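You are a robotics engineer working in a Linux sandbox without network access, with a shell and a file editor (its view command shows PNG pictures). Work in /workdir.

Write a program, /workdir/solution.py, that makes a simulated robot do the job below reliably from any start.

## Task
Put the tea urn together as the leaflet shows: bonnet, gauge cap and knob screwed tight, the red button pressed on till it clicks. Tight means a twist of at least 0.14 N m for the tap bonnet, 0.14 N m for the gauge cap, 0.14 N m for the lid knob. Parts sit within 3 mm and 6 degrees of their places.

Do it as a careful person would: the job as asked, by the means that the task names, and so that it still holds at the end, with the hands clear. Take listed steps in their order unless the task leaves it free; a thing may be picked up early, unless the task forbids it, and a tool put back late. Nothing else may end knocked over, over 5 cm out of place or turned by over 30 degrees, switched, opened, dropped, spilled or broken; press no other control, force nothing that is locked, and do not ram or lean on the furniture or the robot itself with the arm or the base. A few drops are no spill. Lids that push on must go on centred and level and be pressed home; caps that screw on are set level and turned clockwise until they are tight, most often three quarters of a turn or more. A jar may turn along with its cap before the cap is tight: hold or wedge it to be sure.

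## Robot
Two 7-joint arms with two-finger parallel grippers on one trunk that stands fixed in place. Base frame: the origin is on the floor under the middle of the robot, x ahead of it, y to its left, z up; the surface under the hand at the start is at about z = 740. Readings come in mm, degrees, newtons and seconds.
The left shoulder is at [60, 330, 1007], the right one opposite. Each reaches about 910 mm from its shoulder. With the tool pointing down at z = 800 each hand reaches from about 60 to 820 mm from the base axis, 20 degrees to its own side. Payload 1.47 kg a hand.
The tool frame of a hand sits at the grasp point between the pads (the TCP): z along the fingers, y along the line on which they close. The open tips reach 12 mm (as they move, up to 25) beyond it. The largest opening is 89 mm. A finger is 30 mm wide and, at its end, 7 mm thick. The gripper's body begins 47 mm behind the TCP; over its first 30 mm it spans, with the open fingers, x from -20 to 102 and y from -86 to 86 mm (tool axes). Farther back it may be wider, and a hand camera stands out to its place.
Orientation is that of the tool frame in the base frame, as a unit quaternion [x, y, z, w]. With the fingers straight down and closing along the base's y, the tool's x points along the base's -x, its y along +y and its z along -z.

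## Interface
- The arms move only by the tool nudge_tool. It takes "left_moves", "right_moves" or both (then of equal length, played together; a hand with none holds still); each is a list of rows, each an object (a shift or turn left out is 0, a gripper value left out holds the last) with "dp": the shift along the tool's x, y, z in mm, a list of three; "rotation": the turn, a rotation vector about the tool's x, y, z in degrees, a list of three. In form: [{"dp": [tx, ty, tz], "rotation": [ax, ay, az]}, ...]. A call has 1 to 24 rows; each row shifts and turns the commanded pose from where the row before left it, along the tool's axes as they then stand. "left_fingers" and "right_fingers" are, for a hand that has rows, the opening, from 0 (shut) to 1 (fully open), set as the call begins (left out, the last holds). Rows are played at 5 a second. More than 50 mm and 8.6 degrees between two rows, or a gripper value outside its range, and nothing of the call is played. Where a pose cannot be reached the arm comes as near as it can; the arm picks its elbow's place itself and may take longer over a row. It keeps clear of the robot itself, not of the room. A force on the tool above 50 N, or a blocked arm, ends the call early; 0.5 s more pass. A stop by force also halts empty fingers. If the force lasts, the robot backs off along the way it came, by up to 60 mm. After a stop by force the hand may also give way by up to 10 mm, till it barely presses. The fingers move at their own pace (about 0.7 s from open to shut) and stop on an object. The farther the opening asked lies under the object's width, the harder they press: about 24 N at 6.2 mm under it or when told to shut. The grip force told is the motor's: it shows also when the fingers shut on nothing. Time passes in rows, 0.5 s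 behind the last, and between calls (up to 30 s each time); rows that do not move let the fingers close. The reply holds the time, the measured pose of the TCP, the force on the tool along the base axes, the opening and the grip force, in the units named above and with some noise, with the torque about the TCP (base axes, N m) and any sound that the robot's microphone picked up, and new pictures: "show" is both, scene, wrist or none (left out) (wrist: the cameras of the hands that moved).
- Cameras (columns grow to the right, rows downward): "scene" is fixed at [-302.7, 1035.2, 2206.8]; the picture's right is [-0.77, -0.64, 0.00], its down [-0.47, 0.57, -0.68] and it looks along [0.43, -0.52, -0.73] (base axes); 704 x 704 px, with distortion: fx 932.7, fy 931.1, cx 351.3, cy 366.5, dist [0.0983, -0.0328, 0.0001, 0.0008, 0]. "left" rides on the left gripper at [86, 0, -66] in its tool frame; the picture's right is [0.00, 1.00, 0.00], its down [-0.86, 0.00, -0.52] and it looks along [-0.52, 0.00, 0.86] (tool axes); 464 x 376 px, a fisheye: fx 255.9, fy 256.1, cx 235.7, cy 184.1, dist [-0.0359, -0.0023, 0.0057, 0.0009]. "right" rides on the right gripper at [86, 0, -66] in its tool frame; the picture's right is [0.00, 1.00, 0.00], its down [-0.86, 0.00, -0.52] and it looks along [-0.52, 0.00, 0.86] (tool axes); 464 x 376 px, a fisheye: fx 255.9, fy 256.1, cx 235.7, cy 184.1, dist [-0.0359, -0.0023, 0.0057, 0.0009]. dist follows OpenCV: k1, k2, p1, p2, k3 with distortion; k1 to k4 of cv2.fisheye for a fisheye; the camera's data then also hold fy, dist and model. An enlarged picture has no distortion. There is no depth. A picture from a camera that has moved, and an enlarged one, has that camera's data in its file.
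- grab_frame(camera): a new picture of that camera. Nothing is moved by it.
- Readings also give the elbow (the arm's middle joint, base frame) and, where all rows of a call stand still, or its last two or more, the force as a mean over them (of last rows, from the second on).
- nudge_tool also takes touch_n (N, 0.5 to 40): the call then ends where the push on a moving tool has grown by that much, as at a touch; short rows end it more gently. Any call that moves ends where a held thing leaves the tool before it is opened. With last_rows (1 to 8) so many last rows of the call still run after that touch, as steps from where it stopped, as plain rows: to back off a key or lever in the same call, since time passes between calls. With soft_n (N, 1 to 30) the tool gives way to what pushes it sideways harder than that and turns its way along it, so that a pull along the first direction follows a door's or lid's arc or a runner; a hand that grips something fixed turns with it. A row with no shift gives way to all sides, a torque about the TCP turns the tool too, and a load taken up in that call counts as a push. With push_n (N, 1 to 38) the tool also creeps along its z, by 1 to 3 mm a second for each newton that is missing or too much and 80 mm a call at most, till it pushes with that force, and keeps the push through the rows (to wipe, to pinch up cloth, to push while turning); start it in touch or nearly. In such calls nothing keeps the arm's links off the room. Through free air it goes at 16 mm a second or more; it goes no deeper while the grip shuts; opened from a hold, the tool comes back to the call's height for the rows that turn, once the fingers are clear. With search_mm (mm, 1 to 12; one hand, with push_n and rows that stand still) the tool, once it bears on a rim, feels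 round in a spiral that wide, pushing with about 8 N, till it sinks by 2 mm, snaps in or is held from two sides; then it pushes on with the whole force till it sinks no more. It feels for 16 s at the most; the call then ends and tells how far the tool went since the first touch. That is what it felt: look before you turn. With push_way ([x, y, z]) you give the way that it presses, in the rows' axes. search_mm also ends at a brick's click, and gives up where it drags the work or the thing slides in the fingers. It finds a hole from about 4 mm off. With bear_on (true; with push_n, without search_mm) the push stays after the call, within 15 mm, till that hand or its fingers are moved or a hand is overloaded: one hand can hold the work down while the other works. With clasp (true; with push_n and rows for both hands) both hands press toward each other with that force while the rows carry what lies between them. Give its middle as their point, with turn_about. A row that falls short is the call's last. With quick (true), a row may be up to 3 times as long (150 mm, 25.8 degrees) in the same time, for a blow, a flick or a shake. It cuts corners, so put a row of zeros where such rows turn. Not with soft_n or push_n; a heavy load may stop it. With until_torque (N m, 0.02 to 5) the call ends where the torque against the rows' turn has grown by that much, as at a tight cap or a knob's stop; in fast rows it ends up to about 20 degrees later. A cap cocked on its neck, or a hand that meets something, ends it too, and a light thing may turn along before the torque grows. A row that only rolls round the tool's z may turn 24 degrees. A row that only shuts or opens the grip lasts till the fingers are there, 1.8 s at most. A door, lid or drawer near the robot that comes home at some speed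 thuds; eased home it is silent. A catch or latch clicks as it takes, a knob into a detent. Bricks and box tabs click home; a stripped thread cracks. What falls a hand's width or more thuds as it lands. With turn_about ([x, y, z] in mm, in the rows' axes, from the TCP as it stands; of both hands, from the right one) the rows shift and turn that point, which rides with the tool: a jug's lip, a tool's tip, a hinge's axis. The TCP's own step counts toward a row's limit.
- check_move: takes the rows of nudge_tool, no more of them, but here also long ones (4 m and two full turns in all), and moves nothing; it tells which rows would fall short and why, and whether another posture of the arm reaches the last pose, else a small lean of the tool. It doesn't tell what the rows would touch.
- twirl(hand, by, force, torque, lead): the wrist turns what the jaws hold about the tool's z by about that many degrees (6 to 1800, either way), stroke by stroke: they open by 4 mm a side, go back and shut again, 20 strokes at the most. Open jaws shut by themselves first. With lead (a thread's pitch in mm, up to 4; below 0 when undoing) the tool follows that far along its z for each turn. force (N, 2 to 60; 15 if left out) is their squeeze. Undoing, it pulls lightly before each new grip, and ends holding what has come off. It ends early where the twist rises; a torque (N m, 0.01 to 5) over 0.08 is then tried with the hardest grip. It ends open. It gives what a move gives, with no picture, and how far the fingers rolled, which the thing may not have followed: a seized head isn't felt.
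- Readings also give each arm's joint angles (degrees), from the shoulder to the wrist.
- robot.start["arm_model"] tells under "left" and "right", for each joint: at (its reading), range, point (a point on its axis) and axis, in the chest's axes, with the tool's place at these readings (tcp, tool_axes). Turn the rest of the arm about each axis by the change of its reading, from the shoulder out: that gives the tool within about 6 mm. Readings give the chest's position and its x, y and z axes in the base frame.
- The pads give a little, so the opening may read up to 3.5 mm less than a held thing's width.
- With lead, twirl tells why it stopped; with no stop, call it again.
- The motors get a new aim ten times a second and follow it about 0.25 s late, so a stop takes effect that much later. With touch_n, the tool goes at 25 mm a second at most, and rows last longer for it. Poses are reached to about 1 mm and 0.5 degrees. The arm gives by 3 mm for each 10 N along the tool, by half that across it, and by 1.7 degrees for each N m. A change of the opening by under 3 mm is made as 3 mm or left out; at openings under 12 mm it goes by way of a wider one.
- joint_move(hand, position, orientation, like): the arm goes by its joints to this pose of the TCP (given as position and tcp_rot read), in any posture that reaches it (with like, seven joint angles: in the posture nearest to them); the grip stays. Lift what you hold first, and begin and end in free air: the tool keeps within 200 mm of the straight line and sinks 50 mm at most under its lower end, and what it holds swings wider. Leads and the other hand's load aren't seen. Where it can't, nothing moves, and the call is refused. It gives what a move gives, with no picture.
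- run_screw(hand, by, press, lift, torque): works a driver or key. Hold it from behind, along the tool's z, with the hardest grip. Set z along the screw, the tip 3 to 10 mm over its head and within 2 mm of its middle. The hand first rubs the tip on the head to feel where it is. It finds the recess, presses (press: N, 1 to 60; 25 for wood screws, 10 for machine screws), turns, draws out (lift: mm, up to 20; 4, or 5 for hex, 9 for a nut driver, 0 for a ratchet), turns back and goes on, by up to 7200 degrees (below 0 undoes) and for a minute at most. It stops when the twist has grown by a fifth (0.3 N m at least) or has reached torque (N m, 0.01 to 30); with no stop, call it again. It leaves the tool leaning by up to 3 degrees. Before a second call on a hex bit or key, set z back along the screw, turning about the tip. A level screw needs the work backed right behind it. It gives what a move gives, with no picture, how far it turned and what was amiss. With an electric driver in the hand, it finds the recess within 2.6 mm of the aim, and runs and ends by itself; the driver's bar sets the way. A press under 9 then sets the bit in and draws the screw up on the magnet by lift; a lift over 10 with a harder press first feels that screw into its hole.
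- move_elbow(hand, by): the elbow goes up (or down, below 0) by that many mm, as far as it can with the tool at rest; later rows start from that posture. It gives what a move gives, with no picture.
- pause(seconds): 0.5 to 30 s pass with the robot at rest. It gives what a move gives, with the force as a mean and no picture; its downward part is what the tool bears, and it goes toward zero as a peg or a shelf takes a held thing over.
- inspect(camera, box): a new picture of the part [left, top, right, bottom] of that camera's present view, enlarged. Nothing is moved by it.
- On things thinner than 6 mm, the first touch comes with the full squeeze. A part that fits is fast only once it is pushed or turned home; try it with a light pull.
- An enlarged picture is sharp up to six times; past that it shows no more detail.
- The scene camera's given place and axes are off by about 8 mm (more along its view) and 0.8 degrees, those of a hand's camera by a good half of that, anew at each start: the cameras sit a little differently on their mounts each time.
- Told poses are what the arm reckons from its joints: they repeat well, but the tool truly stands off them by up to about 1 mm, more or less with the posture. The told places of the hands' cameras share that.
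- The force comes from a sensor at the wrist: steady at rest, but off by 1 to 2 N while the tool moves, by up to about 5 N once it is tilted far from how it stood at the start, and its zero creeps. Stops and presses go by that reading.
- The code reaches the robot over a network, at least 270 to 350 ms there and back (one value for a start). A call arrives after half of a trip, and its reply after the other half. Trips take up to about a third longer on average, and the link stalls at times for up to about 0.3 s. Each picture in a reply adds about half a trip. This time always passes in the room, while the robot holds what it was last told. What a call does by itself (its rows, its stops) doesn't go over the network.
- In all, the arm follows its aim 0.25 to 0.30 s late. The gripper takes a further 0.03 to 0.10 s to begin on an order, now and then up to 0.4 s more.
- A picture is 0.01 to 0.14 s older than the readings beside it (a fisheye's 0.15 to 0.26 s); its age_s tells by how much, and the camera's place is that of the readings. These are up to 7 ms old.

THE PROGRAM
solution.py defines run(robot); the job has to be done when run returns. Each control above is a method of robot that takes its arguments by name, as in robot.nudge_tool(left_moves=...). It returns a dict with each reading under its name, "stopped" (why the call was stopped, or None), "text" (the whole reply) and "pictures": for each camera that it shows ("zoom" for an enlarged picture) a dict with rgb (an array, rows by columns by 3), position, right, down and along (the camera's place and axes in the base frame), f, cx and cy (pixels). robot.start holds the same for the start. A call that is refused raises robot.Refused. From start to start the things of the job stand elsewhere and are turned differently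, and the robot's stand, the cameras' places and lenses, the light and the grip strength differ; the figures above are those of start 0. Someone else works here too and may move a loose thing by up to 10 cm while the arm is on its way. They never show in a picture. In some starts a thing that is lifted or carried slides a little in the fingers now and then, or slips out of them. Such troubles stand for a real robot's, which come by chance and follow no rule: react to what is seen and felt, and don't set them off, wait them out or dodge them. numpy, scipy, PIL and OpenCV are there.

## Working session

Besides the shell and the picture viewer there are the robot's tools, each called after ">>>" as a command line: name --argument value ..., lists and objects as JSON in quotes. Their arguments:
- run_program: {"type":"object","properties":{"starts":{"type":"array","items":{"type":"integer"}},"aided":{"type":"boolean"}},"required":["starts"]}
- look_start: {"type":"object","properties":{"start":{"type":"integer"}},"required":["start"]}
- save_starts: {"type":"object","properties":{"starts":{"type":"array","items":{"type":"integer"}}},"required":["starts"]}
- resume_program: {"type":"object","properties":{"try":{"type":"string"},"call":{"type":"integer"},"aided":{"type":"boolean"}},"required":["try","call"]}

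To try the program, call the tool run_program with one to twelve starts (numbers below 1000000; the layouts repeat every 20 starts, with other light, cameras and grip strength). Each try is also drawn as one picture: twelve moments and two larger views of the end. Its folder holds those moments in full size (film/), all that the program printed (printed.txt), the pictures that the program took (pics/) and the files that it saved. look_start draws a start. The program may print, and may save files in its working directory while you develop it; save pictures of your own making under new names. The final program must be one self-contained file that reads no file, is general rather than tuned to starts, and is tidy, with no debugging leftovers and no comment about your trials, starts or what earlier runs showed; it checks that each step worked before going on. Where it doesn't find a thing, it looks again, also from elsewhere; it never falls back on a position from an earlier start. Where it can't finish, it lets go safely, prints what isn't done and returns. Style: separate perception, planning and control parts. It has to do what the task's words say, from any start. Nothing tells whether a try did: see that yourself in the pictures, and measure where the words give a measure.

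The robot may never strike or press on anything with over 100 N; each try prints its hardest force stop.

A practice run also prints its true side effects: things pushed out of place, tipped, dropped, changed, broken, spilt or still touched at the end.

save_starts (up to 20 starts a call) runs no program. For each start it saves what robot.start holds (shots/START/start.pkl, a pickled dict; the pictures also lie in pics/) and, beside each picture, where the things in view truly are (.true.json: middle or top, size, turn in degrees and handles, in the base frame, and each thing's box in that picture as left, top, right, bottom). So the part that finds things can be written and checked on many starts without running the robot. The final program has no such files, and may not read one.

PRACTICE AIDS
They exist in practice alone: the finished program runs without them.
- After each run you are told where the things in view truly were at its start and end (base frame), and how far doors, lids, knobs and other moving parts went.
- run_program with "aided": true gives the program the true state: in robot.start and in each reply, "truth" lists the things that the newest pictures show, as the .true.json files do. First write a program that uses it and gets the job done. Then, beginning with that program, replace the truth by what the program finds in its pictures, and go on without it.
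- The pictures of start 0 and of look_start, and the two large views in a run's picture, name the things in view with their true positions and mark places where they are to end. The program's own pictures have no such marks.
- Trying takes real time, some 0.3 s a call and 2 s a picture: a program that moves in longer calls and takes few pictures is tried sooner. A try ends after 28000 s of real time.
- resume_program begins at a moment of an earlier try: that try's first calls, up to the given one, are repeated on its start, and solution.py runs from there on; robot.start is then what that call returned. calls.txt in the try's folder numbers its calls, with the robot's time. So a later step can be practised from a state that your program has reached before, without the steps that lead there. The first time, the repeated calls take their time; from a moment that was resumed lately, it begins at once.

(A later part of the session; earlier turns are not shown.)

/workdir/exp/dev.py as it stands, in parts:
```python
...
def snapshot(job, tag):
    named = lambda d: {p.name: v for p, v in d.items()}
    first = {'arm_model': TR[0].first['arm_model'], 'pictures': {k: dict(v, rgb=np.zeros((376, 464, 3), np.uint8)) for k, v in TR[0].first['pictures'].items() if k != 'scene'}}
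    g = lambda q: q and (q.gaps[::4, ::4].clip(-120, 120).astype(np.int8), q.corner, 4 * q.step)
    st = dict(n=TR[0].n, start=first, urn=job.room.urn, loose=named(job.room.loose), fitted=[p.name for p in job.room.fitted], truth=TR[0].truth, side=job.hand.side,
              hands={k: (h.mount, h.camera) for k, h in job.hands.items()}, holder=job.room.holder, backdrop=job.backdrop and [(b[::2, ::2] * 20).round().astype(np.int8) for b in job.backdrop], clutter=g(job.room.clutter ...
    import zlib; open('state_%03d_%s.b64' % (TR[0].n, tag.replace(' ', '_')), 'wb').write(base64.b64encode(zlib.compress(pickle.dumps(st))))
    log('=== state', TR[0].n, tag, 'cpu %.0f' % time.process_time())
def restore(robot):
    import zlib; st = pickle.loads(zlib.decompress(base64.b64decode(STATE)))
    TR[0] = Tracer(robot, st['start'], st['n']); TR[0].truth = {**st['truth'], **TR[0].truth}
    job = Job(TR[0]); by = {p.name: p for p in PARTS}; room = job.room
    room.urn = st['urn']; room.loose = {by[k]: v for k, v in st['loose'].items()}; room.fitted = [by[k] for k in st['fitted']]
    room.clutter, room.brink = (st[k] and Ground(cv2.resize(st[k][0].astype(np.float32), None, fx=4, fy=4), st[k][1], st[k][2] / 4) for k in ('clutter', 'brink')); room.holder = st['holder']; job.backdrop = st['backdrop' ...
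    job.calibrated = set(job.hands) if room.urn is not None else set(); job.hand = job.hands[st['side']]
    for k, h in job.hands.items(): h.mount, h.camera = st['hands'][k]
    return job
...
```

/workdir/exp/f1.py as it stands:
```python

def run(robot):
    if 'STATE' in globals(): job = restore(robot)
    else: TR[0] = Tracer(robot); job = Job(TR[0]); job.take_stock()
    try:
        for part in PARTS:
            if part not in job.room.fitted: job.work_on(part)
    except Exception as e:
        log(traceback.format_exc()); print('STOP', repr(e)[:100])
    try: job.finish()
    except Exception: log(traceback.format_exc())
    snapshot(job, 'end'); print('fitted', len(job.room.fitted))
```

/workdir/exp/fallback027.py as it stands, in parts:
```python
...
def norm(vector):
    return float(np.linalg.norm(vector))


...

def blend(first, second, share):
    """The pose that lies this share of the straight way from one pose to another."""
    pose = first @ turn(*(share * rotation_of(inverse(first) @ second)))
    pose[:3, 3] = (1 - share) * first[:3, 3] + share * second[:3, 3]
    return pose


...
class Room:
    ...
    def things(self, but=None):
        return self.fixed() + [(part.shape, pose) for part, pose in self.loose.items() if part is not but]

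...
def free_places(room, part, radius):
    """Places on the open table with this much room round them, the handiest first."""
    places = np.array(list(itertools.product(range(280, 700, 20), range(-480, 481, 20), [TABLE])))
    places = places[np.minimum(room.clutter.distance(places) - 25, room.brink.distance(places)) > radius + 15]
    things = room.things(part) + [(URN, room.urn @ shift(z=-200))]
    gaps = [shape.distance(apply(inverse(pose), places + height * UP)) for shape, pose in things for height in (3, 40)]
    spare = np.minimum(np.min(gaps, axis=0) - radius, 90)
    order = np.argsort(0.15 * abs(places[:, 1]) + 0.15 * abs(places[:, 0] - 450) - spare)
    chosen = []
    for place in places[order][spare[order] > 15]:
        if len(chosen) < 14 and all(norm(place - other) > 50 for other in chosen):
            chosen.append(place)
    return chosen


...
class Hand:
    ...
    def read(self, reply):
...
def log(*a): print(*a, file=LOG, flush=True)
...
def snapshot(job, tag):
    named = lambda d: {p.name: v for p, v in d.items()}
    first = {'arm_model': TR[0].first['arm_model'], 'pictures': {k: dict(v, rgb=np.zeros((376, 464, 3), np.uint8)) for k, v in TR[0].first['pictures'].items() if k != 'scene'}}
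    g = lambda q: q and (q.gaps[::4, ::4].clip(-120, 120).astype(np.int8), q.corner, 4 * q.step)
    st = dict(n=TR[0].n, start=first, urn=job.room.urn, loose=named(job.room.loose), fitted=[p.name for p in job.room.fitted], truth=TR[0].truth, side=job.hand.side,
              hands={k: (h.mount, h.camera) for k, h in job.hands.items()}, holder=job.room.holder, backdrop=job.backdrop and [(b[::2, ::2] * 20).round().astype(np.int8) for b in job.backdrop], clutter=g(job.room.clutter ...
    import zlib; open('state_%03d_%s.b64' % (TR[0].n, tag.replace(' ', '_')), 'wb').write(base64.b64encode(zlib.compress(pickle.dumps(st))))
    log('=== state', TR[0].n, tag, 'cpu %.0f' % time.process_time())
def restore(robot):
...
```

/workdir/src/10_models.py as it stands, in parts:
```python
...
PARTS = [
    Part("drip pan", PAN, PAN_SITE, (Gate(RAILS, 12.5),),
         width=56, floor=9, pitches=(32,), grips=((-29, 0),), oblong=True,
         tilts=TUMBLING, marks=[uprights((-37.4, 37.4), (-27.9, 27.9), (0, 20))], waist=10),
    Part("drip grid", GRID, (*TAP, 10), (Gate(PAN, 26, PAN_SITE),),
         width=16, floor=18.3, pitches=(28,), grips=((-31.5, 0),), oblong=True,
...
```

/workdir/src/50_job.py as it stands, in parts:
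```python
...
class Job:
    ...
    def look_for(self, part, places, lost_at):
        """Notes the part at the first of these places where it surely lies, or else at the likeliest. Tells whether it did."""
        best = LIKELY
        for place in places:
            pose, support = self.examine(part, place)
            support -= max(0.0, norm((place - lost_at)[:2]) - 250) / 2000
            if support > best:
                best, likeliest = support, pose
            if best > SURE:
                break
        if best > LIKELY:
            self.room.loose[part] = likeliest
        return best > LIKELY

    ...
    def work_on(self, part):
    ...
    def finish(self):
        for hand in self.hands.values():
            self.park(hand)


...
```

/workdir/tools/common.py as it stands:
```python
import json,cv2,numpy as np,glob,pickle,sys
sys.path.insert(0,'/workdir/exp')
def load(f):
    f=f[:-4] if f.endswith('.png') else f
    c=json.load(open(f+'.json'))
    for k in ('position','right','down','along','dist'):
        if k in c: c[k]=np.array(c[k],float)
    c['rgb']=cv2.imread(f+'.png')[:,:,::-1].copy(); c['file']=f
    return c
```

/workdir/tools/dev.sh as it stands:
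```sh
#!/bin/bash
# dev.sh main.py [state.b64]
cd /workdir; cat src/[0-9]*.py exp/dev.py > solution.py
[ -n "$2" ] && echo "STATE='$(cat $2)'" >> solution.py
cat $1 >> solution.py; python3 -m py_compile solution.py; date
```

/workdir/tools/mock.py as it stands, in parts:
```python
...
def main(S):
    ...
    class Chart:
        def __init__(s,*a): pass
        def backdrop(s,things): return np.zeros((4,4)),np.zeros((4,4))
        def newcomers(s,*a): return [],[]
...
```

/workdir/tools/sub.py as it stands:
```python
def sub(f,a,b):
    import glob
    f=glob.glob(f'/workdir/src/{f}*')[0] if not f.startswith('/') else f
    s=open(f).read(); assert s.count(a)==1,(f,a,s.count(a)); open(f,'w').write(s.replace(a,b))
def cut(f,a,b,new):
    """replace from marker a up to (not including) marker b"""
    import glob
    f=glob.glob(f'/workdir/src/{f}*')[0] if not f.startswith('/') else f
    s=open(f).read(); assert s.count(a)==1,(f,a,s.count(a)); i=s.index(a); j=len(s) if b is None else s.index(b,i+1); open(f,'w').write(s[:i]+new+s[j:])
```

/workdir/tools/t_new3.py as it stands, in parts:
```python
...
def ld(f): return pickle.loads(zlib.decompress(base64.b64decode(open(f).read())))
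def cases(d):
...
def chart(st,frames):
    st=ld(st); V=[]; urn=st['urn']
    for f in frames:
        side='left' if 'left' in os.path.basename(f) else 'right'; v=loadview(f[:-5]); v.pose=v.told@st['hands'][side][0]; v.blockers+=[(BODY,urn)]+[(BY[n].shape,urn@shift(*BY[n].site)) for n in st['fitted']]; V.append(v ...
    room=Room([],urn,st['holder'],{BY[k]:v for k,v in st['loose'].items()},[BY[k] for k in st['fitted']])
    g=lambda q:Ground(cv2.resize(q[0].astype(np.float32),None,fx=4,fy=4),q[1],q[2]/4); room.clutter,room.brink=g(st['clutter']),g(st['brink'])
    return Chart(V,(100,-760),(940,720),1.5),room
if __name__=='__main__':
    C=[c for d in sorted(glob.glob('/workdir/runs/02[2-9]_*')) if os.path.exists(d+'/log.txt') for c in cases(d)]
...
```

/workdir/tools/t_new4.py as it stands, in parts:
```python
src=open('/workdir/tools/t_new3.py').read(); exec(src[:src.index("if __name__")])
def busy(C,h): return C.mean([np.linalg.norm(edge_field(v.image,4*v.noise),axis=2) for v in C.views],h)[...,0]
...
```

```bash
cd /workdir; python3 - <<'E'
exec(open('/workdir/tools/sub.py').read())
sub('00','def blend(first, second, share):','''def apart(points, gap):
    """These points without those that lie within this gap of an earlier one."""
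    chosen = []
    for point in points:
        if all(norm(point - other) > gap for other in chosen):
            chosen.append(point)
    return chosen


def blend(first, second, share):''')
sub('30','''    chosen = []
    for place in places[order][spare[order] > 15]:
        if len(chosen) < 14 and all(norm(place - other) > 50 for other in chosen):
            chosen.append(place)
    return chosen
''','''    return apart(places[order][spare[order] > 15], 50)[:14]
''')
sub('/workdir/exp/dev.py',"for b in st['backdrop']]\n","for b in st['backdrop']]\n    if job.backdrop: job.backdrop[2] = job.backdrop[2] > 0.5\n")
sub('/workdir/exp/dev.py',"(b[::2, ::2] * 20).round()","(b[::2, ::2] * 20.).round()")
sub('/workdir/tools/mock.py',"return np.zeros((4,4)),np.zeros((4,4))","return np.zeros((4,4)),np.zeros((4,4)),np.zeros((4,4))")
E
ls runs/027_start73/*.b64; grep -n "TROUBLE\|search\|found\|=== state" runs/027_start73/log.txt | cut -c1-220 | tail -40; cat tools/drops.py
```

```text
runs/027_start73/state_070_drip_pan.b64
runs/027_start73/state_070_surveyed.b64
runs/027_start73/state_096_drip_grid.b64
runs/027_start73/state_142_tap_plunger.b64
runs/027_start73/state_163_tap_spring.b64
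runs/027_start73/state_216_surveyed.b64
runs/027_start73/state_253_tap_bonnet.b64
runs/027_start73/state_372_red_tap_button.b64
runs/027_start73/state_408_gauge_tube.b64
runs/027_start73/state_487_gauge_cap.b64
runs/027_start73/state_524_pump_stem.b64
runs/027_start73/state_580_surveyed.b64
runs/027_start73/state_668_surveyed.b64
runs/027_start73/state_783_surveyed.b64
runs/027_start73/state_847_end.b64
90:=== state 70 surveyed cpu 21
91:=== state 70 drip pan cpu 21
134:=== state 96 drip grid cpu 23
204:=== state 142 tap plunger cpu 25
241:=== state 163 tap spring cpu 27
251:TROUBLE tap spring the tap spring is not where it was seen
299:=== state 216 surveyed cpu 29
300:search tap spring [array([ 620.5, -362.5,  740. ])] [array([ 621.25, -364.  ,  740.  ]), array([ 397.75, -619.  ,  740.  ])] []
320:   found tap spring [ 620.98 -362.75  747.24] tilt 0 low 1.3 sup 0.88
358:=== state 253 tap bonnet cpu 40
532:=== state 372 red tap button cpu 51
586:=== state 408 gauge tube cpu 53
685:TROUBLE gauge tube the gauge tube meets something 128 mm above the table
708:=== state 487 gauge cap cpu 58
772:=== state 524 pump stem cpu 61
785:TROUBLE pump stem it slipped out of the fingers
834:=== state 580 surveyed cpu 64
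835:search pump stem [] [array([ 481. , -527.5,  740. ]), array([ 694. , -758.5,  740. ])] []
889:   found pump stem [ 464.12 -569.52  771.85] tilt 127 low -7.1 sup 0.45
947:   found pump stem [ 665.33 -747.19  773.11] tilt 120 low -0.0 sup 0.67
1011:=== state 668 surveyed cpu 171
1012:search pump stem [] [array([ 540.94, -723.71,  740.  ]), array([ 700.75, -739.  ,  740.  ]), array([ 762.87, -508.97,  740.  ]), array([ 589.75, -714.25,  740.  ]), array([391.75, 277.25, 740.  ])] [array([464.5, -7
1058:   found pump stem [ 533.9  -710.86  804.97] tilt 21 low -0.9 sup 0.51
1112:   found pump stem [419.92 -71.21 782.09] tilt 72 low -0.4 sup 0.68
1171:   found pump stem [ 642.1  -751.34  758.92] tilt 101 low 3.9 sup 0.65
1234:   found pump stem [ 723.01 -505.77  775.  ] tilt 122 low 0.5 sup 0.48
1286:=== state 783 surveyed cpu 397
1287:search pump stem [] [array([ 704.96, -733.97,  740.  ]), array([857.36, -28.11, 740.  ]), array([ 545.18, -717.36,  740.  ]), array([ 618.63, -719.12,  740.  ]), array([ 477.33, -539.63,  740.  ]), array([396.29, 27
1349:   found pump stem [ 644.3  -721.27  778.29] tilt 81 low 3.8 sup 0.76
1397:   found pump stem [858.09 -19.89 776.54] tilt 122 low 1.7 sup 0.62
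1461:   found pump stem [ 479.17 -718.91  775.47] tilt 124 low -0.5 sup 0.57
1470:    self.search(part)
1472:  File "solution.py", line 2139, in search
1478:=== state 847 end cpu 513
exec(open('/workdir/tools/surv.py').read())
BY={p.name:p for p in PARTS}
def mkview(d,gap=88.8):
    v=View.__new__(View); v.__dict__.update(d); v.blockers=[(gripper_shape(gap),d['blockers'][0])]
    v.blurs={}; v.image=cv2.GaussianBlur(np.sqrt(v.rgb.astype(np.float32)*255),(0,0),0.75*v.grain); return v
REC={}
for f in sorted(glob.glob('/workdir/runs/021_start*/drops.pkl')):
    for k,r in enumerate(pickle.load(open(f,'rb'))): REC['%s/%d'%(f.split('start')[1][:2],k)]=r
def sheet(keys,cols=6,size=260,out='/workdir/view/a.png',n=3):
    ims=[]
    for k in keys:
        r=REC[k]
        for i in range(n):
            b=np.zeros((size,size,3),np.uint8)
            if i<len(r['views']):
                b=cv2.resize(np.sqrt(r['views'][i]['rgb'][:,:,::-1]*255.).astype(np.uint8),(size,size),interpolation=cv2.INTER_AREA)
            cv2.putText(b,'%s t%d'%(k,r['truth']['tilt']),(3,14),0,.5,(0,255,255),1); ims.append(b)
    while len(ims)%cols: ims.append(ims[0]*0)
    cv2.imwrite(out,np.vstack([np.hstack(ims[i:i+cols]) for i in range(0,len(ims),cols)]))
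```

```bash
cd /workdir; sed -n 772,790p runs/027_start73/log.txt | cut -c1-260; grep -n "^53[0-9]" runs/027_start73/calls.txt | cut -c1-150; cat > tools/conv.py <<'E'
"""conv.py RUN STATE out [name to drop from loose] [n]: an old state with the new backdrop"""
src=open('/workdir/tools/t_new3.py').read(); exec(src[:src.index("if __name__")])
import sys
d='/workdir/runs/'+sys.argv[1]; c=cases(d)[0]; A,ra=chart(c['first'][0],c['first'][1][-14:]); st=ld(d+'/'+sys.argv[2])
st['backdrop']=[(b[::2,::2]*20.).round().astype(np.int8) for b in A.backdrop(ra.things())]
if len(sys.argv)>4: st['loose'].pop(sys.argv[4],None); st['n']=int(sys.argv[5])
open(sys.argv[3],'wb').write(base64.b64encode(zlib.compress(pickle.dumps(st))))
E
head -20 tools/surv.py
```

```text
=== state 524 pump stem cpu 61
plan pump stem left pitch 12 -> 12 yaw 165 -> 0 risk 2 cost 12 tilt 0 final
#525 966s nudge r 1  p [ 560.1 -163.5 1065.7] yaw 84.9 f [ 0.1 -0.2 -0.4] m [ 0.05  0.02 -0.01] gap 38.5 0.1 
#526 971s joint r 0  p [ 290.2 -520.2 1109.8] yaw -90.2 f [0.  0.1 0.1] m [ 0.01  0.02 -0.02] gap 38.5 0.0 
#527 976s joint l 0  p [ 375.3  236.  1068.2] yaw 165.2 f [ 1.1  0.2 -0.5] m [-0.02  0.16  0.02] gap 42.5 0.1 
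#528 977s nudge l 1 {'left_fingers': 0.33} p [ 375.2  236.1 1068.3] yaw 165.1 f [ 1.2  0.2 -0.4] m [-0.02  0.16  0.02] gap 29.2 0.1 
#529 979s nudge l 4  p [375.1 236.2 926.3] yaw 165.2 f [ 1.  -0.1 -0.7] m [0.02 0.13 0.01] gap 29.2 0.1 
#530 grab_frame left 
   fit 59 at [374.07 235.67 740.  ] d [-0.43 -0.33  0.  ] [0. 0. 0.] sup 0.91
#531 983s nudge l 14 {'touch_n': 4.0} p [374.6 235.4 867.3] yaw 165.2 f [ 1.   0.3 -0.6] m [-0.04  0.13  0.02] gap 29.2 0.1 
#532 984s nudge l 1 {'left_fingers': 0.0} p [374.2 235.7 867.1] yaw 165.1 f [ 0.9  0.5 -0.7] m [-0.04  0.12  0.02] gap 8.8 22.7 
   gap 8.8 22.7 [ 0.9  0.5 -0.7]
#533 986s nudge l 4  p [373.9 235.9 926.3] yaw 165.2 f [ 1.   0.4 -0.9] m [-0.05  0.16  0.02] gap 0.0 16.6 STOP in row 4 (left hand): the held thing left the tool; the commanded pose is now the measured
TROUBLE pump stem it slipped out of the fingers
#534 987s nudge l 1 {'left_fingers': 0.11} p [374.1 235.7 926.5] yaw 165.1 f [ 1.   0.4 -1.1] m [-0.04  0.16  0.02] gap 10.0 0.0 
#535 989s nudge l 4  p [ 373.4  235.2 1068.7] yaw 165.1 f [ 0.6  0.3 -0.8] m [-0.04  0.09  0.02] gap 10.0 0.1 
#536 993s joint l 0  p [ 325.3  204.9 1070.4] yaw -0.0 f [ 0.6  0.1 -0.5] m [-0.01  0.07  0.  ] gap 10.0 0.1 
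#537 995s nudge l 1 {'left_fingers': 1.0} p [ 325.3  204.9 1070.3] yaw -0.0 f [ 0.5  0.2 -0.6] m [-0.02  0.06  0.01] gap 88.8 0.1 
#538 996s pause l 0 {'seconds': 0.5} p [ 325.3  204.9 1070.3] yaw -0.0 f [ 0.7  0.1 -0.6] m [-0.01  0.09  0.01] gap 88.8 0.0 
530:530 979.0 s grab_frame
531:531 983.0 s nudge_tool
532:532 984.5 s nudge_tool
533:533 986.0 s nudge_tool
534:534 987.3 s nudge_tool
535:535 989.1 s nudge_tool
536:536 993.2 s joint_move
537:537 994.8 s nudge_tool
538:538 996.1 s pause
539:539 996.4 s grab_frame
exec(open('/workdir/tools/off.py').read())
CAMR=np.array([[0,1,0],[-.857,0,-.515],[-.515,0,.857]]).T; CAMR=Rotation.from_matrix(CAMR).as_matrix()
CAMERA_PLACE=np.array([86.,0,-66])
def truth(s):
    T={}
    for c in ('scene','left','right'):
        for t in json.load(open(f'/workdir/shots/{s%20}/pics/000_{c}.true.json'))['things']: T[t['name']]=t
    return T
def loadview(f,gap=88.8):
    c=load(f); C=shift(*c['position']); C[:3,:3]=Rotation.from_matrix(np.stack([c[k] for k in ('right','down','along')],1)).as_matrix()
    M=shift(*CAMERA_PLACE); M[:3,:3]=CAMR; tool=C@inverse(M)
    v=View(c,c['position'],np.eye(4),[(gripper_shape(gap),tool)]); v.file=f; return v
def runviews(d):
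    return {s:[loadview(f[:-5]) for f in sorted(glob.glob(f'{d}/pics/*_{s}.json'))[1:9]] for s in ('left','right')}
import zlib,base64
def state(d): return pickle.loads(zlib.decompress(base64.b64decode(open(sorted(glob.glob(d+'/state_*'))[0]).read())))
def surveyed(d,n=6):
    st=state(d); V=[]
    for side in ('right','left'):
        for f in sorted(glob.glob(f'{d}/pics/*_{side}.json'))[1:1+n]:
```

```bash
cd /workdir; timeout 300 python3 tools/conv.py 027_start73 state_524_pump_stem.b64 /tmp/s73.b64 "pump stem" 535; bash tools/dev.sh exp/f1.py; timeout 200 python3 tools/mock.py 13 4 2>&1 | tail -5; cat > exp/f2.py <<'E'

def run(robot):
    job = restore(robot); done = 0
    try:
        for part in PARTS:
            if part not in job.room.fitted and done < COUNT: job.work_on(part); done += 1
    except Exception as e:
        log(traceback.format_exc()); print('STOP', repr(e)[:100])
    try: job.finish()
    except Exception: log(traceback.format_exc())
    snapshot(job, 'end'); print('fitted', len(job.room.fitted))
COUNT = 3
E
bash tools/dev.sh exp/f2.py /tmp/s73.b64
```

```text
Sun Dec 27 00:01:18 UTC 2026
fitted 15
mock 13 done 1057 s, 570 calls, cpu 23
UNREACHABLE right [ 412.37 -339.3  1130.  ] None
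fitted 15
mock 4 done 1043 s, 544 calls, cpu 14
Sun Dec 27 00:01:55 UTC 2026
```

>>> resume_program --try "027_start73" --call 535 --aided false

```text
start 73: the program ran to its end; ended at 1909 s after 359 calls; force stops 0; side effects: none; picture: runs/028_start73/film.png
truly, at the start (base frame, mm): drip pan middle [660.0, 401.0, 750.0], turned -40.0 degrees; drip grid middle [371.0, 119.0, 753.0], turned 12.0 degrees; tap plunger middle [470.0, 74.0, 763.0], turned -118.0 degrees; tap spring middle [652.0, -431.0, 746.0], turned 168.0 degrees; gauge tube middle [718.0, -504.0, 822.0], turned -58.0 degrees; pump stem middle [373.0, 236.0, 801.0], turned 165.0 degrees; leaf basket middle [655.0, 206.0, 762.0], turned -87.0 degrees; white filter disc middle [414.0, 343.0, 756.0], turned -180.0 degrees; water spreader middle [515.0, 160.0, 748.0], turned 92.0 degrees; sealing ring middle [396.0, -532.0, 745.0], turned 90.0 degrees; urn lid middle [498.0, -272.0, 759.0], turned -88.0 degrees; tap bonnet middle [749.0, -20.0, 748.0], turned -66.0 degrees; red tap button middle [692.0, -399.0, 747.0], turned 137.0 degrees; gauge cap middle [627.0, -215.0, 754.0], turned 123.0 degrees; lid knob middle [451.0, -405.0, 751.0], turned 52.0 degrees; tea urn middle [510.0, -68.0, 868.0], turned -90.0 degrees
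truly, at the end (base frame, mm): drip pan middle [421.0, -50.0, 756.0], turned -90.0 degrees; drip grid middle [421.0, -50.0, 763.0], turned -90.0 degrees; gauge tube middle [559.0, -160.0, 933.0], turned 16.0 degrees; pump stem middle [422.0, 323.0, 756.0], turned 148.0 degrees; leaf basket middle [655.0, 206.0, 762.0], turned -87.0 degrees; white filter disc middle [415.0, 345.0, 756.0], turned -180.0 degrees; water spreader middle [515.0, 160.0, 748.0], turned 92.0 degrees; sealing ring middle [396.0, -532.0, 745.0], turned 90.0 degrees; urn lid middle [498.0, -272.0, 759.0], turned -88.0 degrees; tap bonnet middle [420.0, -50.0, 884.0], turned -40.0 degrees; red tap button middle [421.0, -50.0, 906.0], turned -38.0 degrees; gauge cap middle [560.0, -160.0, 1002.0], turned 132.0 degrees; lid knob middle [451.0, -405.0, 751.0], turned 52.0 degrees; empty tier middle [485.0, -710.0, 765.0], turned -90.0 degrees
STOP RuntimeError('clock')
fitted 8
```

```bash
cd /workdir; grep -n "TROUBLE\|search\|found\|=== state\|^plan" runs/028_start73/log.txt | cut -c1-330 | head -40
```

```text
1:=== state 535 pump stem cpu 1
49:=== state 581 surveyed cpu 4
50:search pump stem [] [array([403.39, 296.87, 740.  ]), array([ 481., -541.,  740.]), array([ 692.5 , -757.75,  740.  ])] [array([ 481., -541.,  740.]), array([ 692.5 , -757.75,  740.  ])]
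73:   found pump stem [422.31 322.93 755.56] tilt 98 low -1.3 sup 0.89
129:   found pump stem [ 458.46 -582.86  771.94] tilt 127 low -6.4 sup 0.43
189:   found pump stem [ 664.36 -759.5   775.27] tilt 122 low 0.4 sup 0.68
249:=== state 683 surveyed cpu 122
250:search pump stem [] [array([ 553.75, -721.  ,  740.  ]), array([ 693.85, -734.05,  740.  ]), array([403.41, 296.35, 740.  ]), array([ 767.5, -509.5,  740. ]), array([898.75, -52.  , 740.  ])] [array([ 541.5, -722.1,  740. ]), array([ 700.64, -737.87,  740.  ]), array([ 593.56, -706.29,  740.  ]), array([ 759.72, -510.81,  74
305:   found pump stem [ 502.85 -721.63  812.13] tilt 22 low 6.3 sup 0.52
364:   found pump stem [ 641.37 -751.92  760.13] tilt 101 low 5.3 sup 0.68
395:   found pump stem [422.28 323.22 755.43] tilt 98 low -1.3 sup 0.88
449:   found pump stem [ 703.92 -547.16  752.28] tilt 99 low -3.5 sup 0.50
501:=== state 797 surveyed cpu 268
502:search pump stem [] [array([ 671.05, -722.74,  740.  ]), array([ 478.44, -538.8 ,  740.  ]), array([ 542.95, -715.65,  740.  ]), array([ 447.4 , -717.21,  740.  ]), array([409.35, 289.75, 740.  ]), array([868.71, -49.06, 740.  ]), array([ 491.5, -650.5,  740. ]), array([ 919. , -659.5,  740. ]), array([858.22, 476.64, 740.  
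555:   found pump stem [ 645.13 -738.61  753.42] tilt 101 low -1.5 sup 0.73
629:   found pump stem [ 644.11 -723.35  778.67] tilt 76 low 0.1 sup 0.65
690:   found pump stem [ 478.05 -558.56  773.03] tilt 125 low -4.3 sup 0.43
746:   found pump stem [ 478.18 -730.16  755.65] tilt 93 low -6.3 sup 0.55
767:    self.search(part)
769:  File "solution.py", line 2149, in search
808:=== state 895 end cpu 440
```

```bash
cd /workdir; python3 - <<'E'
exec(open('/workdir/tools/sub.py').read())
sub('50','support -= max(0.0, norm((place - lost_at)[:2]) - 250) / 2000','support -= np.clip((norm((place - lost_at)[:2]) - 250) / 2000, 0, 0.2)')
import pickle,zlib,base64
st=pickle.loads(zlib.decompress(base64.b64decode(open('/tmp/s73.b64').read()))); st['side']='left'
open('/tmp/s73.b64','wb').write(base64.b64encode(zlib.compress(pickle.dumps(st))))
E
sed -i 's/^COUNT = 3/COUNT = 3; DEADLINE[0] = 1600/' exp/f2.py; bash tools/dev.sh exp/f2.py /tmp/s73.b64
```

```text
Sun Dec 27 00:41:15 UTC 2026
```

>>> resume_program --try "027_start73" --call 535 --aided false

```text
start 73: the program ran to its end; ended at 1376 s after 198 calls; force stops 0; side effects: none; picture: runs/029_start73/film.png
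truly, at the start (base frame, mm): drip pan middle [660.0, 401.0, 750.0], turned -40.0 degrees; drip grid middle [371.0, 119.0, 753.0], turned 12.0 degrees; tap plunger middle [470.0, 74.0, 763.0], turned -118.0 degrees; tap spring middle [652.0, -431.0, 746.0], turned 168.0 degrees; gauge tube middle [718.0, -504.0, 822.0], turned -58.0 degrees; pump stem middle [373.0, 236.0, 801.0], turned 165.0 degrees; leaf basket middle [655.0, 206.0, 762.0], turned -87.0 degrees; white filter disc middle [414.0, 343.0, 756.0], turned -180.0 degrees; water spreader middle [515.0, 160.0, 748.0], turned 92.0 degrees; sealing ring middle [396.0, -532.0, 745.0], turned 90.0 degrees; urn lid middle [498.0, -272.0, 759.0], turned -88.0 degrees; tap bonnet middle [749.0, -20.0, 748.0], turned -66.0 degrees; red tap button middle [692.0, -399.0, 747.0], turned 137.0 degrees; gauge cap middle [627.0, -215.0, 754.0], turned 123.0 degrees; lid knob middle [451.0, -405.0, 751.0], turned 52.0 degrees; tea urn middle [510.0, -68.0, 868.0], turned -90.0 degrees
truly, at the end (base frame, mm): drip pan middle [421.0, -50.0, 756.0], turned -90.0 degrees; drip grid middle [421.0, -50.0, 763.0], turned -90.0 degrees; gauge tube middle [559.0, -160.0, 933.0], turned 16.0 degrees; pump stem middle [559.0, -50.0, 911.0], turned 160.0 degrees; leaf basket middle [559.0, -50.0, 927.0], turned -132.0 degrees; white filter disc middle [558.0, -51.0, 925.0], turned 140.0 degrees; water spreader middle [515.0, 160.0, 748.0], turned 92.0 degrees; sealing ring middle [396.0, -532.0, 745.0], turned 90.0 degrees; urn lid middle [498.0, -272.0, 759.0], turned -88.0 degrees; tap bonnet middle [420.0, -50.0, 884.0], turned -40.0 degrees; red tap button middle [421.0, -50.0, 906.0], turned -38.0 degrees; gauge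 cap middle [560.0, -160.0, 1002.0], turned 132.0 degrees; lid knob middle [451.0, -405.0, 751.0], turned 52.0 degrees; empty tier middle [485.0, -710.0, 765.0], turned -90.0 degrees
fitted 11
```

```bash
cd /workdir; grep -n "TROUBLE\|search\|found\|=== state\|^plan\|CHECK" runs/029_start73/log.txt | cut -c1-230 | head -40; grep -n -B12 -A6 "TROUBLE" runs/027_start74/log.txt | cut -c1-250 | head -70
```

```text
1:=== state 535 pump stem cpu 0
49:=== state 581 surveyed cpu 3
50:search pump stem [] [array([414.22, 289.57, 740.  ]), array([ 481.  , -540.25,  740.  ]), array([ 694.  , -757.75,  740.  ])] [array([ 481.  , -540.25,  740.  ]), array([ 694.  , -757.75,  740.  ])]
74:   found pump stem [421.74 323.2  754.81] tilt 98 low -1.7 sup 0.89
75:plan pump stem left pitch 0 -> 0 yaw -121 -> 89 risk 10 cost 18 tilt 98 ('to', array([360.57, 200.33, 765.46]), 98)
117:   found pump stem [360.15 139.78 753.77] tilt 100 low -1.6 sup 0.96
118:plan pump stem left pitch 25 -> 75 yaw 88 -> 30 risk 4 cost 25 tilt 100 ('to', array([340., 160., 740.]), 0)
162:   found pump stem [340.27 158.83 801.84] tilt 0 low 0.8 sup 0.99
163:plan pump stem left pitch 12 -> 12 yaw 150 -> 0 risk 2 cost 12 tilt 0 final
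200:CHECK pump stem [0.1  1.11 0.12] 0.83
201:=== state 687 leaf basket cpu 38
202:plan leaf basket left pitch 0 -> 0 yaw 165 -> 120 risk 2 cost 8 tilt 0 final
236:CHECK leaf basket [-1.65 -0.45  0.32] 0.90
237:=== state 707 white filter disc cpu 40
238:plan white filter disc left pitch 0 -> 0 yaw -180 -> 140 risk 2 cost 7 tilt 0 final
275:CHECK white filter disc [-1.65 -1.2  -0.19] 0.93
279:=== state 733 end cpu 42
634-#418 778s nudge l 24 {'touch_n': 3.5} p [558.9   0.4 981.4] yaw 19.8 f [0.6 0.4 0.5] m [-0.09  0.03 -0.02] gap 8.7 25.0 STOP in row 24 (left hand): touch; 's line, as far along as the tool got
635-#419 780s nudge l 8 {'touch_n': 3.5} p [558.7   0.7 981.4] yaw 19.9 f [0.5 0.1 0.8] m [-0.11  0.   -0.02] gap 8.7 24.2 STOP in row 5 (left hand): touch; 's line, as far along as the tool got
636-   gate 251.0 (0, 0) True [559.88   0.98 113.94] [0.5 0.1 0.8]
637-#420 784s nudge l 12 {'touch_n': 8} p [559.    0.3 981.3] yaw 20.0 f [-0.7  1.6  7.2] m [-0.06  0.12 -0.03] gap 8.7 25.1 
638-#421 785s pause l 0 {'seconds': 0.5} p [559.1   0.3 981.3] yaw 20.0 f [-0.7  1.6  7.2] m [-0.08  0.09 -0.03] gap 8.7 25.0 
639-   pressed 8 113.84279942673857 [-0.7  1.6  7.2] []
640-#422 786s nudge l 1  p [559.1   0.3 981.3] yaw 19.9 f [-0.9  1.3  6.9] m [-0.06  0.03 -0.02] gap 8.7 24.9 
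641-#423 788s nudge l 5 {'touch_n': 4.0} p [558.8   0.8 981.3] yaw 20.0 f [0.8 0.  2.7] m [-0.11 -0.01 -0.03] gap 8.7 24.2 
642-#424 789s pause l 0 {'seconds': 0.5} p [558.8   0.7 981.3] yaw 19.9 f [0.8 0.1 2.9] m [-0.11  0.   -0.03] gap 8.7 25.2 
643-   pull False 113.84282269449557 [0.8 0.1 2.9]
644-#425 790s nudge l 1 {'touch_n': 4.0} p [558.7   0.7 981.3] yaw 19.8 f [0.8 0.  3. ] m [-0.09  0.02 -0.02] gap 8.7 24.6 
645-#426 793s nudge l 10  p [ 559.3   -0.1 1128.8] yaw 19.8 f [ 0.5  0.8 -0.2] m [-0.14  0.08 -0.03] gap 8.7 25.3 
646:TROUBLE pump stem the pump stem rests 4 mm above its seat
647-   carrying ['282', '282', '60', '60']
648-#427 794s nudge l 1  p [ 559.5    0.2 1128.8] yaw 19.8 f [ 0.5  0.8 -0.4] m [-0.13  0.08 -0.02] gap 8.7 25.0 
649-#428 796s joint l 0  p [ 538.6   40.9 1150.7] yaw 46.5 f [ 0.3  0.4 -0.6] m [-0.07  0.03 -0.01] gap 8.7 25.2 
650-#429 798s joint l 0  p [ 484.1  109.6 1151.9] yaw 89.2 f [ 0.1  0.3 -0.4] m [-0.05  0.    0.  ] gap 8.7 25.0 
651-#430 800s joint l 0  p [383.1 192.2 927.9] yaw 144.5 f [ 0.   0.5 -0.4] m [-0.08 -0.02  0.01] gap 8.7 25.4 
652-#431 801s joint l 0  p [370.4 200.2 927. ] yaw 149.7 f [-0.1  0.1 -0.6] m [-0.03 -0.03  0.  ] gap 8.7 24.7 
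```

```bash
cd /workdir; cat src/45_grip.py; cat src/40_control.py
```

```text
class Grip:
    """A hand that holds a part, and what it can do with it."""

    def __init__(self, hand, part, held, width):
        self.hand, self.part, self.held, self.width = hand, part, held, width
        self.on_thread = False

    @property
    def pose(self):
        return self.hand.pose @ self.held

    @property
    def foot(self):
        return self.pose[2, 3] - TABLE

    @property
    def load(self):
        return apply(self.held, self.part.skin)

    @property
    def holds(self):
        return max(self.width - 4, 3.2) < self.hand.gap < self.width + 2.5 and self.hand.squeeze > 8

    def make_sure(self):
        if not self.holds:
            raise Trouble(f"the fingers don't hold the {self.part.name}: they stand at {self.hand.gap} mm")

    def tool_for(self, pose):
        return pose @ inverse(self.held)

    def let_go(self, play=8.0):
        self.hand.set_fingers(self.width + play)

    def pass_gate(self, facing, point, rest, end, fulcrum=None):
        """Lowers the part past a point, towards the height of the end. Where it meets an edge, it tries beside it."""
        hand, level, touches = self.hand, point[2] - TABLE, []
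        through = level - min(4.0, (level - rest) / 2)
        for count, peck in enumerate(SIDE_PECKS if self.part.oblong else PECKS):
            aim = point + apply(turn(z=facing), (*peck, 0))
            path = [self.tool_for(foot_pose(facing, aim, height, fulcrum)) for height in descent(level + 3, end, (level, rest))]
            hand.probe(line(hand.aim, path[0], 4) + path[1:])
            log('   gate', level, peck, bool(hand.stopped), place_of(self.pose) - (0, 0, TABLE), hand.force)
            self.make_sure()
            touches.append(self.foot)
            if self.part.thread and self.foot > through and count % 5 == 0:
                hand.feel_for_hole(3 + count // 5)
                aim[:2] = self.pose[:2, 3]
                if self.foot < max(touches) - 1.6:
                    hand.probe(line(hand.aim, shift(z=end - self.foot) @ hand.aim, 1.0))
                log('   sunk', place_of(self.pose) - (0, 0, TABLE), hand.force)
            if self.foot < through or self.foot < min(max(touches) - 1.6, rest + 2):
                return aim
            hand.move(shift(z=max(level + 3 - self.foot, 2)) @ hand.aim)
        raise Trouble(f"the {self.part.name} meets something {min(touches):.0f} mm above the table")

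    def lower(self, facing, points):
        """Lowers the part through all its gates, which lie at these points, until it rests."""
        part, last = self.part, None
        ends = [gate.level + 3 for gate in part.gates[1:]] + [part.rest - (0 if part.drop else 6)]
        for point, end in zip(points, ends):
            last = self.pass_gate(facing, point, part.rest, end, last if last is not None and last[2] - point[2] > 60 else None)

    def hinge_in(self, facing, point):
        """Lowers the near end into a tray, draws it against the tray's near wall and then lets the far end down."""
        hand, ahead, depth = self.hand, turn(z=facing)[:3, 0], point[2] - TABLE - 6
        tipped = Grip(hand, self.part, self.held @ about((self.part.skin[:, 0].min(), 0, 0), turn(y=7)), self.width)
        inside = tipped.pass_gate(facing, point + 3.5 * ahead, self.part.rest, depth)
        drawn = foot_pose(facing, inside - 6.5 * ahead, depth)
        hand.probe(line(hand.aim, tipped.tool_for(drawn), 1.5))
        hand.probe(line(hand.aim, self.tool_for(drawn), 1.5, 1.0))
        hand.probe(line(hand.aim, shift(z=self.part.rest - 6 - self.foot) @ hand.aim, 1.0))
        log('   hinged', place_of(self.pose) - (0, 0, TABLE), hand.force)

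    def slide_to(self, site):
        """Slides the part ahead until it meets its stop, which has to be at its site."""
        ahead = site[:3, 0]
        way, lifted = (place_of(site) - place_of(self.pose)) @ ahead + 8, shift(z=1) @ self.hand.aim
        met = self.hand.probe([lifted, *line(lifted, shift(*way * ahead) @ lifted, 1.0)])
        log('   slid', met, place_of(inverse(site) @ self.pose), self.hand.force)
        if not met or (place_of(site) - place_of(self.pose)) @ ahead > 2.5:
            raise Trouble(f"the {self.part.name} doesn't meet its stop where it should")
        self.hand.move(shift(*-ahead) @ self.hand.aim)

    def press(self, force):
        self.hand.feel(shift(z=-3 - force / 3) @ self.hand.aim, force, 0.5)
        log('   pressed', force, self.foot, self.hand.force, self.hand.sounds)
        self.hand.play([self.hand.pose])

    def is_fast(self):
        """Tries the part with a light pull, unless it has followed its thread: what it is screwed to might come along."""
        if self.on_thread:
            return True
        start = self.hand.aim
        fast = self.hand.feel(shift(z=5) @ start, 4.0)
        log('   pull', fast, self.foot, self.hand.force)
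        self.hand.feel(start, 4.0)
        return fast

    def snap_on(self):
        """Presses the part down, harder each time, until it is heard to click."""
        for force in 16, 22, 30:
            if any("snap" in sound or "click" in sound for sound in self.hand.sounds):
                return
            self.press(force)
        if not self.is_fast():
            raise Trouble(f"the {self.part.name} doesn't click on")


class Screwing:
    """Turns a part that is held on its seat clockwise, stroke by stroke, until it is tight."""

    TIGHT = 0.21    # N m, with a margin over what is asked
    BEARING = 4.0   # N with which the hand bears on the part while that turns freely

    def __init__(self, grip, room):
        self.grip, self.hand, self.part = grip, grip.hand, grip.part
        self.axis, self.base = place_of(grip.pose), grip.hand.aim
        self.first, self.last = plan_stroke(self.hand.arm, room, self.part, self.base, self.axis)
        self.angle = self.sunk = self.turned = 0.0
        self.free_run = 360 * (self.part.thread - 1.3) / self.part.lead
        log('   window', self.first, self.last)

    def tool(self, angle, depth):
        return shift(z=-depth) @ about(self.axis, turn(z=angle)) @ self.base

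    def go(self, angles, depth, **options):
        """Turns through these angles, following the thread down from this depth."""
        poses = [self.tool(angle, depth + self.part.lead * (self.start - angle) / 360) for angle in angles]
        stopped = self.hand.play(poses, **options)
        reached = min(spaced(self.angle, angles[-1], 0.5), key=lambda angle: mismatch(self.tool(angle, depth), self.hand.aim))
        reached = reached if stopped else angles[-1]
        self.turned += self.angle - reached
        self.angle = reached
        return stopped

    def wring(self):
        """Turns on in small steps under the part's full push. Tells whether the twist came to be tight."""
        hand, depth = self.hand, GIVE[2] * self.part.push
        for step in range(12):
            self.go([self.angle - 1.5, self.angle - 3], self.sunk + depth)
            twist, push = hand.twist(self.axis) - self.idle_twist, hand.force[2] - self.idle_push
            log('   step', self.angle, 'tw %.3f' % twist, hand.force, 'z %.1f' % self.grip.foot)
            if twist > self.TIGHT or (step > 2 and twist < 0.1) or self.angle < self.last - 8:
                return twist > self.TIGHT
            depth += np.clip(0.5 * GIVE[2] * (self.part.push - push), -1, 0.4)
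        return False

    def stroke(self):
        """Turns as far as the hand can. Tells whether the part is tight."""
        hand, height = self.hand, self.hand.pose[2, 3]
        self.start, self.idle_twist, self.idle_push = self.angle, hand.twist(self.axis), hand.force[2]
        for _ in range(4):
            spare = max(0.0, self.free_run - self.turned)
            brisk = max(self.angle - spare, self.last) if tilt_of(self.base) > 175 else self.angle
            push = self.BEARING if spare > self.angle - self.last else self.part.push
            stopped = self.go([*spaced(self.angle, brisk, 18)[:-1], *spaced(brisk, self.last, 8.4)], self.sunk + GIVE[2] * push,
                              until_torque=0.13, quick=bool(brisk < self.angle))
            log('   stroke', stopped, self.angle, self.turned, 'z %.1f' % (hand.pose[2, 3] - height), 'tw %.3f %.3f' % (self.idle_twist, hand.twist(self.axis)), hand.force)
            if (stopped or hand.twist(self.axis) - self.idle_twist > 0.1) and self.wring():
                hand.play([hand.pose])
                return True
            if self.angle < self.last + 5:
                break
        self.sunk = min(self.sunk + height - hand.pose[2, 3], self.part.thread)
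        self.grip.on_thread = self.sunk > 1
        return False

    def regrip(self):
        """Lets go, turns back and takes hold again."""
        hand = self.hand
        hand.play([self.tool(self.angle, self.sunk)], self.part.width + 9)
        hand.glide([self.tool(angle, self.sunk) for angle in spaced(self.angle, self.first, 24)], quick=True)
        self.angle = self.first
        hand.set_fingers(0)
        log('   regrip', hand.gap, 'sunk %.2f' % self.sunk, hand.force)
        self.grip.make_sure()

    def run(self):
        while not self.stroke():
            if self.turned > self.free_run + 1200:
                raise Trouble(f"the {self.part.name} doesn't get tight")
            self.regrip()


# ======================================================================================
# Control: one hand with its camera
# ======================================================================================

GIVE = np.array([0.15, 0.15, 0.33])   # mm by which an arm that points down gives for each newton


class Trouble(Exception):
    """A step did not work out; the text says what was seen or felt."""


class Impasse(Exception):
    """There is no safe way to go on."""


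class Hand:
    """Moves one arm and keeps its latest readings."""

    def __init__(self, robot, side):
        self.robot, self.side, self.arm = robot, side, Arm(robot.start, side)
        self.sounds = []
        self.read(robot.start)
        self.aim = self.pose
        self.mount = np.eye(4)
        picture = robot.start["pictures"][side]
        self.lens = View(picture, picture["position"], self.mount)
        self.camera = inverse(self.pose) @ self.lens.told

    def read(self, reply):
        def reading(name):
            return np.array(reply[f"{self.side}_{name}"], float)

        self.pose = shift(*reading("position"))
        self.pose[:3, :3] = Rotation.from_quat(reading("tcp_rot")).as_matrix()
        self.force, self.moment, self.joints = reading("contact_force"), reading("moment"), reading("joint angles")
        self.gap, self.squeeze = float(reading("finger_gap")), float(reading("finger_force"))
        self.stopped = reply["stopped"]
        self.sounds += [line for line in reply["text"].splitlines() if line.startswith("heard")]

    @property
    def falls_short(self):
        return mismatch(self.aim, self.pose) > 1.8 + 0.4 * norm(self.force)

    def call(self, control, **arguments):
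        try:
            return getattr(self.robot, control)(**arguments)
        except self.robot.Refused as refusal:
            raise Trouble(f"the robot refused {control}: {refusal}") from refusal

    def rows_through(self, poses):
        """Rows for these poses, and the way they command. The robot rounds each row, so the next one makes up for that."""
        rows, path = [], [self.aim]
        for pose in poses:
            step = inverse(path[-1]) @ pose
            rows.append({"dp": place_of(step).round(1).tolist(), "rotation": rotation_of(step).round(2).tolist()})
            path.append(path[-1] @ nudge(rows[-1]["dp"] + rows[-1]["rotation"]))
        return rows, path

    def play(self, poses, opening=None, **options):
        """Goes through the poses, a row each. Tells whether something stopped it."""
        if opening is not None:
            options[f"{self.side}_fingers"] = float(np.clip(opening / FULL_OPENING, 0, 1))
        while poses:
            poses = line(self.aim, poses[0], 46, 8.5) + poses[1:]
            (rows, path), poses = self.rows_through(poses[:24]), poses[24:]
            self.read(self.call("nudge_tool", **{f"{self.side}_moves": rows}, **options))
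            self.aim = path[-1]
            if self.stopped:
                between = [blend(*pair, share) for pair in zip(path, path[1:]) for share in np.linspace(0, 1, 11)]
                self.aim = min(between, key=lambda pose: mismatch(pose, self.pose))
            elif self.falls_short:
                self.rest()
            if self.falls_short:
                self.aim = self.pose
            if self.stopped and "left the tool" in self.stopped:
                raise Trouble("it slipped out of the fingers")
            if self.stopped:
                return True
        return False

    def glide(self, poses, **options):
        """Goes through poses at which nothing should be in the way."""
        if self.play(poses, **options):
            raise Trouble(f"the {self.side} hand was stopped: {self.stopped}")

    def move(self, target, step=45.0):
        """Goes straight through free air."""
        for _ in range(3):
            self.glide(line(self.aim, target, step))
            if mismatch(target, self.aim) < 0.2:
                return
        raise Trouble(f"the {self.side} hand can't reach its pose")

    def feel(self, target, force=3.0, step=1.0):
        """Creeps towards a pose. Tells whether it touched something on the way."""
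        return self.play(line(self.aim, target, step), touch_n=force)

    def probe(self, poses, force=3.5):
        """Follows the poses until something is in the way. A touch counts once it is felt twice at the same place."""
        touch = None
        while poses and self.play(poses, touch_n=force):
            if touch is not None and mismatch(touch, self.pose) < 0.8:
                return True
            touch, left = self.pose, mismatch(self.aim, poses[-1])
            poses = [pose for pose in poses if mismatch(pose, poses[-1]) < left - 0.3]
            poses[:1] = line(self.aim, poses[0], 1.0) if poses else []
        return False

    def sink_to(self, target, slow):
        """Comes down to a pose, slowly for the last stretch, unless something is in the way."""
        near = shift(z=slow) @ target
        self.probe(line(self.aim, near, 4) + line(near, target, 1.0), 4.0)

    def feel_for_hole(self, width, force=8.0):
        """Bears down and feels round in a spiral until the held thing sinks."""
        down = (self.aim[:3, :3].T @ -UP).tolist()
        reply = self.call("nudge_tool", **{f"{self.side}_moves": [{"dp": [0, 0, 0]}] * 2}, push_n=force, search_mm=width, push_way=down)
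        self.read(reply)
        self.aim = shift(*-self.force * GIVE) @ self.pose
        log('   searched', place_of(self.pose), self.force, reply['text'][-300:].replace('\n', ' / '))
        self.play([shift(z=0.3) @ self.pose])

    def swing(self, target, joints):
        """Goes by the joints. Where the robot finds no such way, the tool follows the same arc row by row."""
        try:
            self.read(self.robot.joint_move(hand=self.side, position=place_of(target).tolist(), like=joints.tolist(),
                                            orientation=Rotation.from_matrix(target[:3, :3]).as_quat().tolist()))
        except self.robot.Refused:
            log('   refused', self.joints, joints, place_of(target), yaw_of(target))
            arc = [self.aim, *self.arm.arc(self.joints, joints)[1:-1], target]
            self.glide(retrace(arc, 45))
            return self.move(target)
        self.aim = self.pose if self.stopped else target
        if self.stopped:
            raise Trouble(f"the {self.side} arm was stopped: {self.stopped}")

    def set_fingers(self, opening):
        self.play([self.aim], opening)

    def twist(self, axis):
        """The torque that works against a clockwise turn about the upright through this point."""
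        return float((self.moment + np.cross((place_of(self.pose) - axis) / 1000, self.force))[2])

    def rest(self, seconds=0.5):
        self.read(self.call("pause", seconds=seconds))

    def frame(self):
        return self.view(self.call("grab_frame", camera=self.side), self.side)

    def close_up(self, points, margin=8):
        """An enlarged picture around these points."""
        pixels = self.lens.pixels(apply(inverse(self.pose @ self.camera @ self.mount), points))
        size = np.array(self.lens.rgb.shape[1::-1])
        low, high = np.clip(pixels.min(axis=0), 0, size), np.clip(pixels.max(axis=0), 0, size)
        half = np.clip((high - low).max() / 2 + margin, 58, size.min() / 2 - 1)
        middle = np.clip((low + high) / 2, half, size - half)
        box = [float(value) for value in (*(middle - half), *(middle + half))]
        return self.view(self.call("inspect", camera=self.side, box=box), "zoom")

    def view(self, reply, name):
        if f"{self.side}_position" in reply:
            self.read(reply)
        place = place_of(self.pose @ self.camera)
        return View(reply["pictures"][name], place, self.mount, [(gripper_shape(self.gap), self.pose)])

    def rise_to(self, height):
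        if height > self.aim[2, 3] + 1:
            self.move(shift(z=height - self.aim[2, 3]) @ self.aim, 15)

    def reach(self, target):
        """Goes straight through free air, or by the joints where the arm's posture doesn't allow that."""
        try:
            self.move(target)
        except Trouble:
            joints = self.arm.solve(target, 1.0)
            if self.stopped or joints is None:
                raise
            self.swing(target, joints)

    def follow(self, route, opening=None):
        if route is None:
            raise Trouble(f"the {self.side} hand has no free way")
        up, across, down = route
        for pose in up:
            self.reach(pose)
        for pose, joints in across:
            self.swing(pose, joints)
        if opening is not None and abs(self.gap - opening) > 3:
            self.set_fingers(opening)
        for pose in down:
            self.reach(pose)

    def travel(self, room, goal, opening=None):
        """Goes up, across at a safe height and down again to the goal."""
        self.follow(plan_route(self.arm, room, self.aim, self.body(), goal, self.body(opening)), opening)

    def carry(self, room, goal, load):
        """Takes a part to a goal low over the table, or by the high way where that can't be done."""
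        body = np.vstack([self.body(), load])
        route = plan_carry(self.arm, room, self.aim, goal, body)
        log('   carrying', route and ['%.0f' % (apply(pose, body)[:, 2].min() - TABLE) for pose, _ in route[1]])
        self.follow(route or plan_route(self.arm, room, self.aim, body, goal, body))
        log('   carried', self.joints - self.arm.solve(self.aim, 0.0) if self.arm.solve(self.aim, 0.0) is not None else None)

    def body(self, opening=None):
        """Points all over the hand, in the tool frame."""
        return hand_shape(self.gap if opening is None else opening).skin(20)
```

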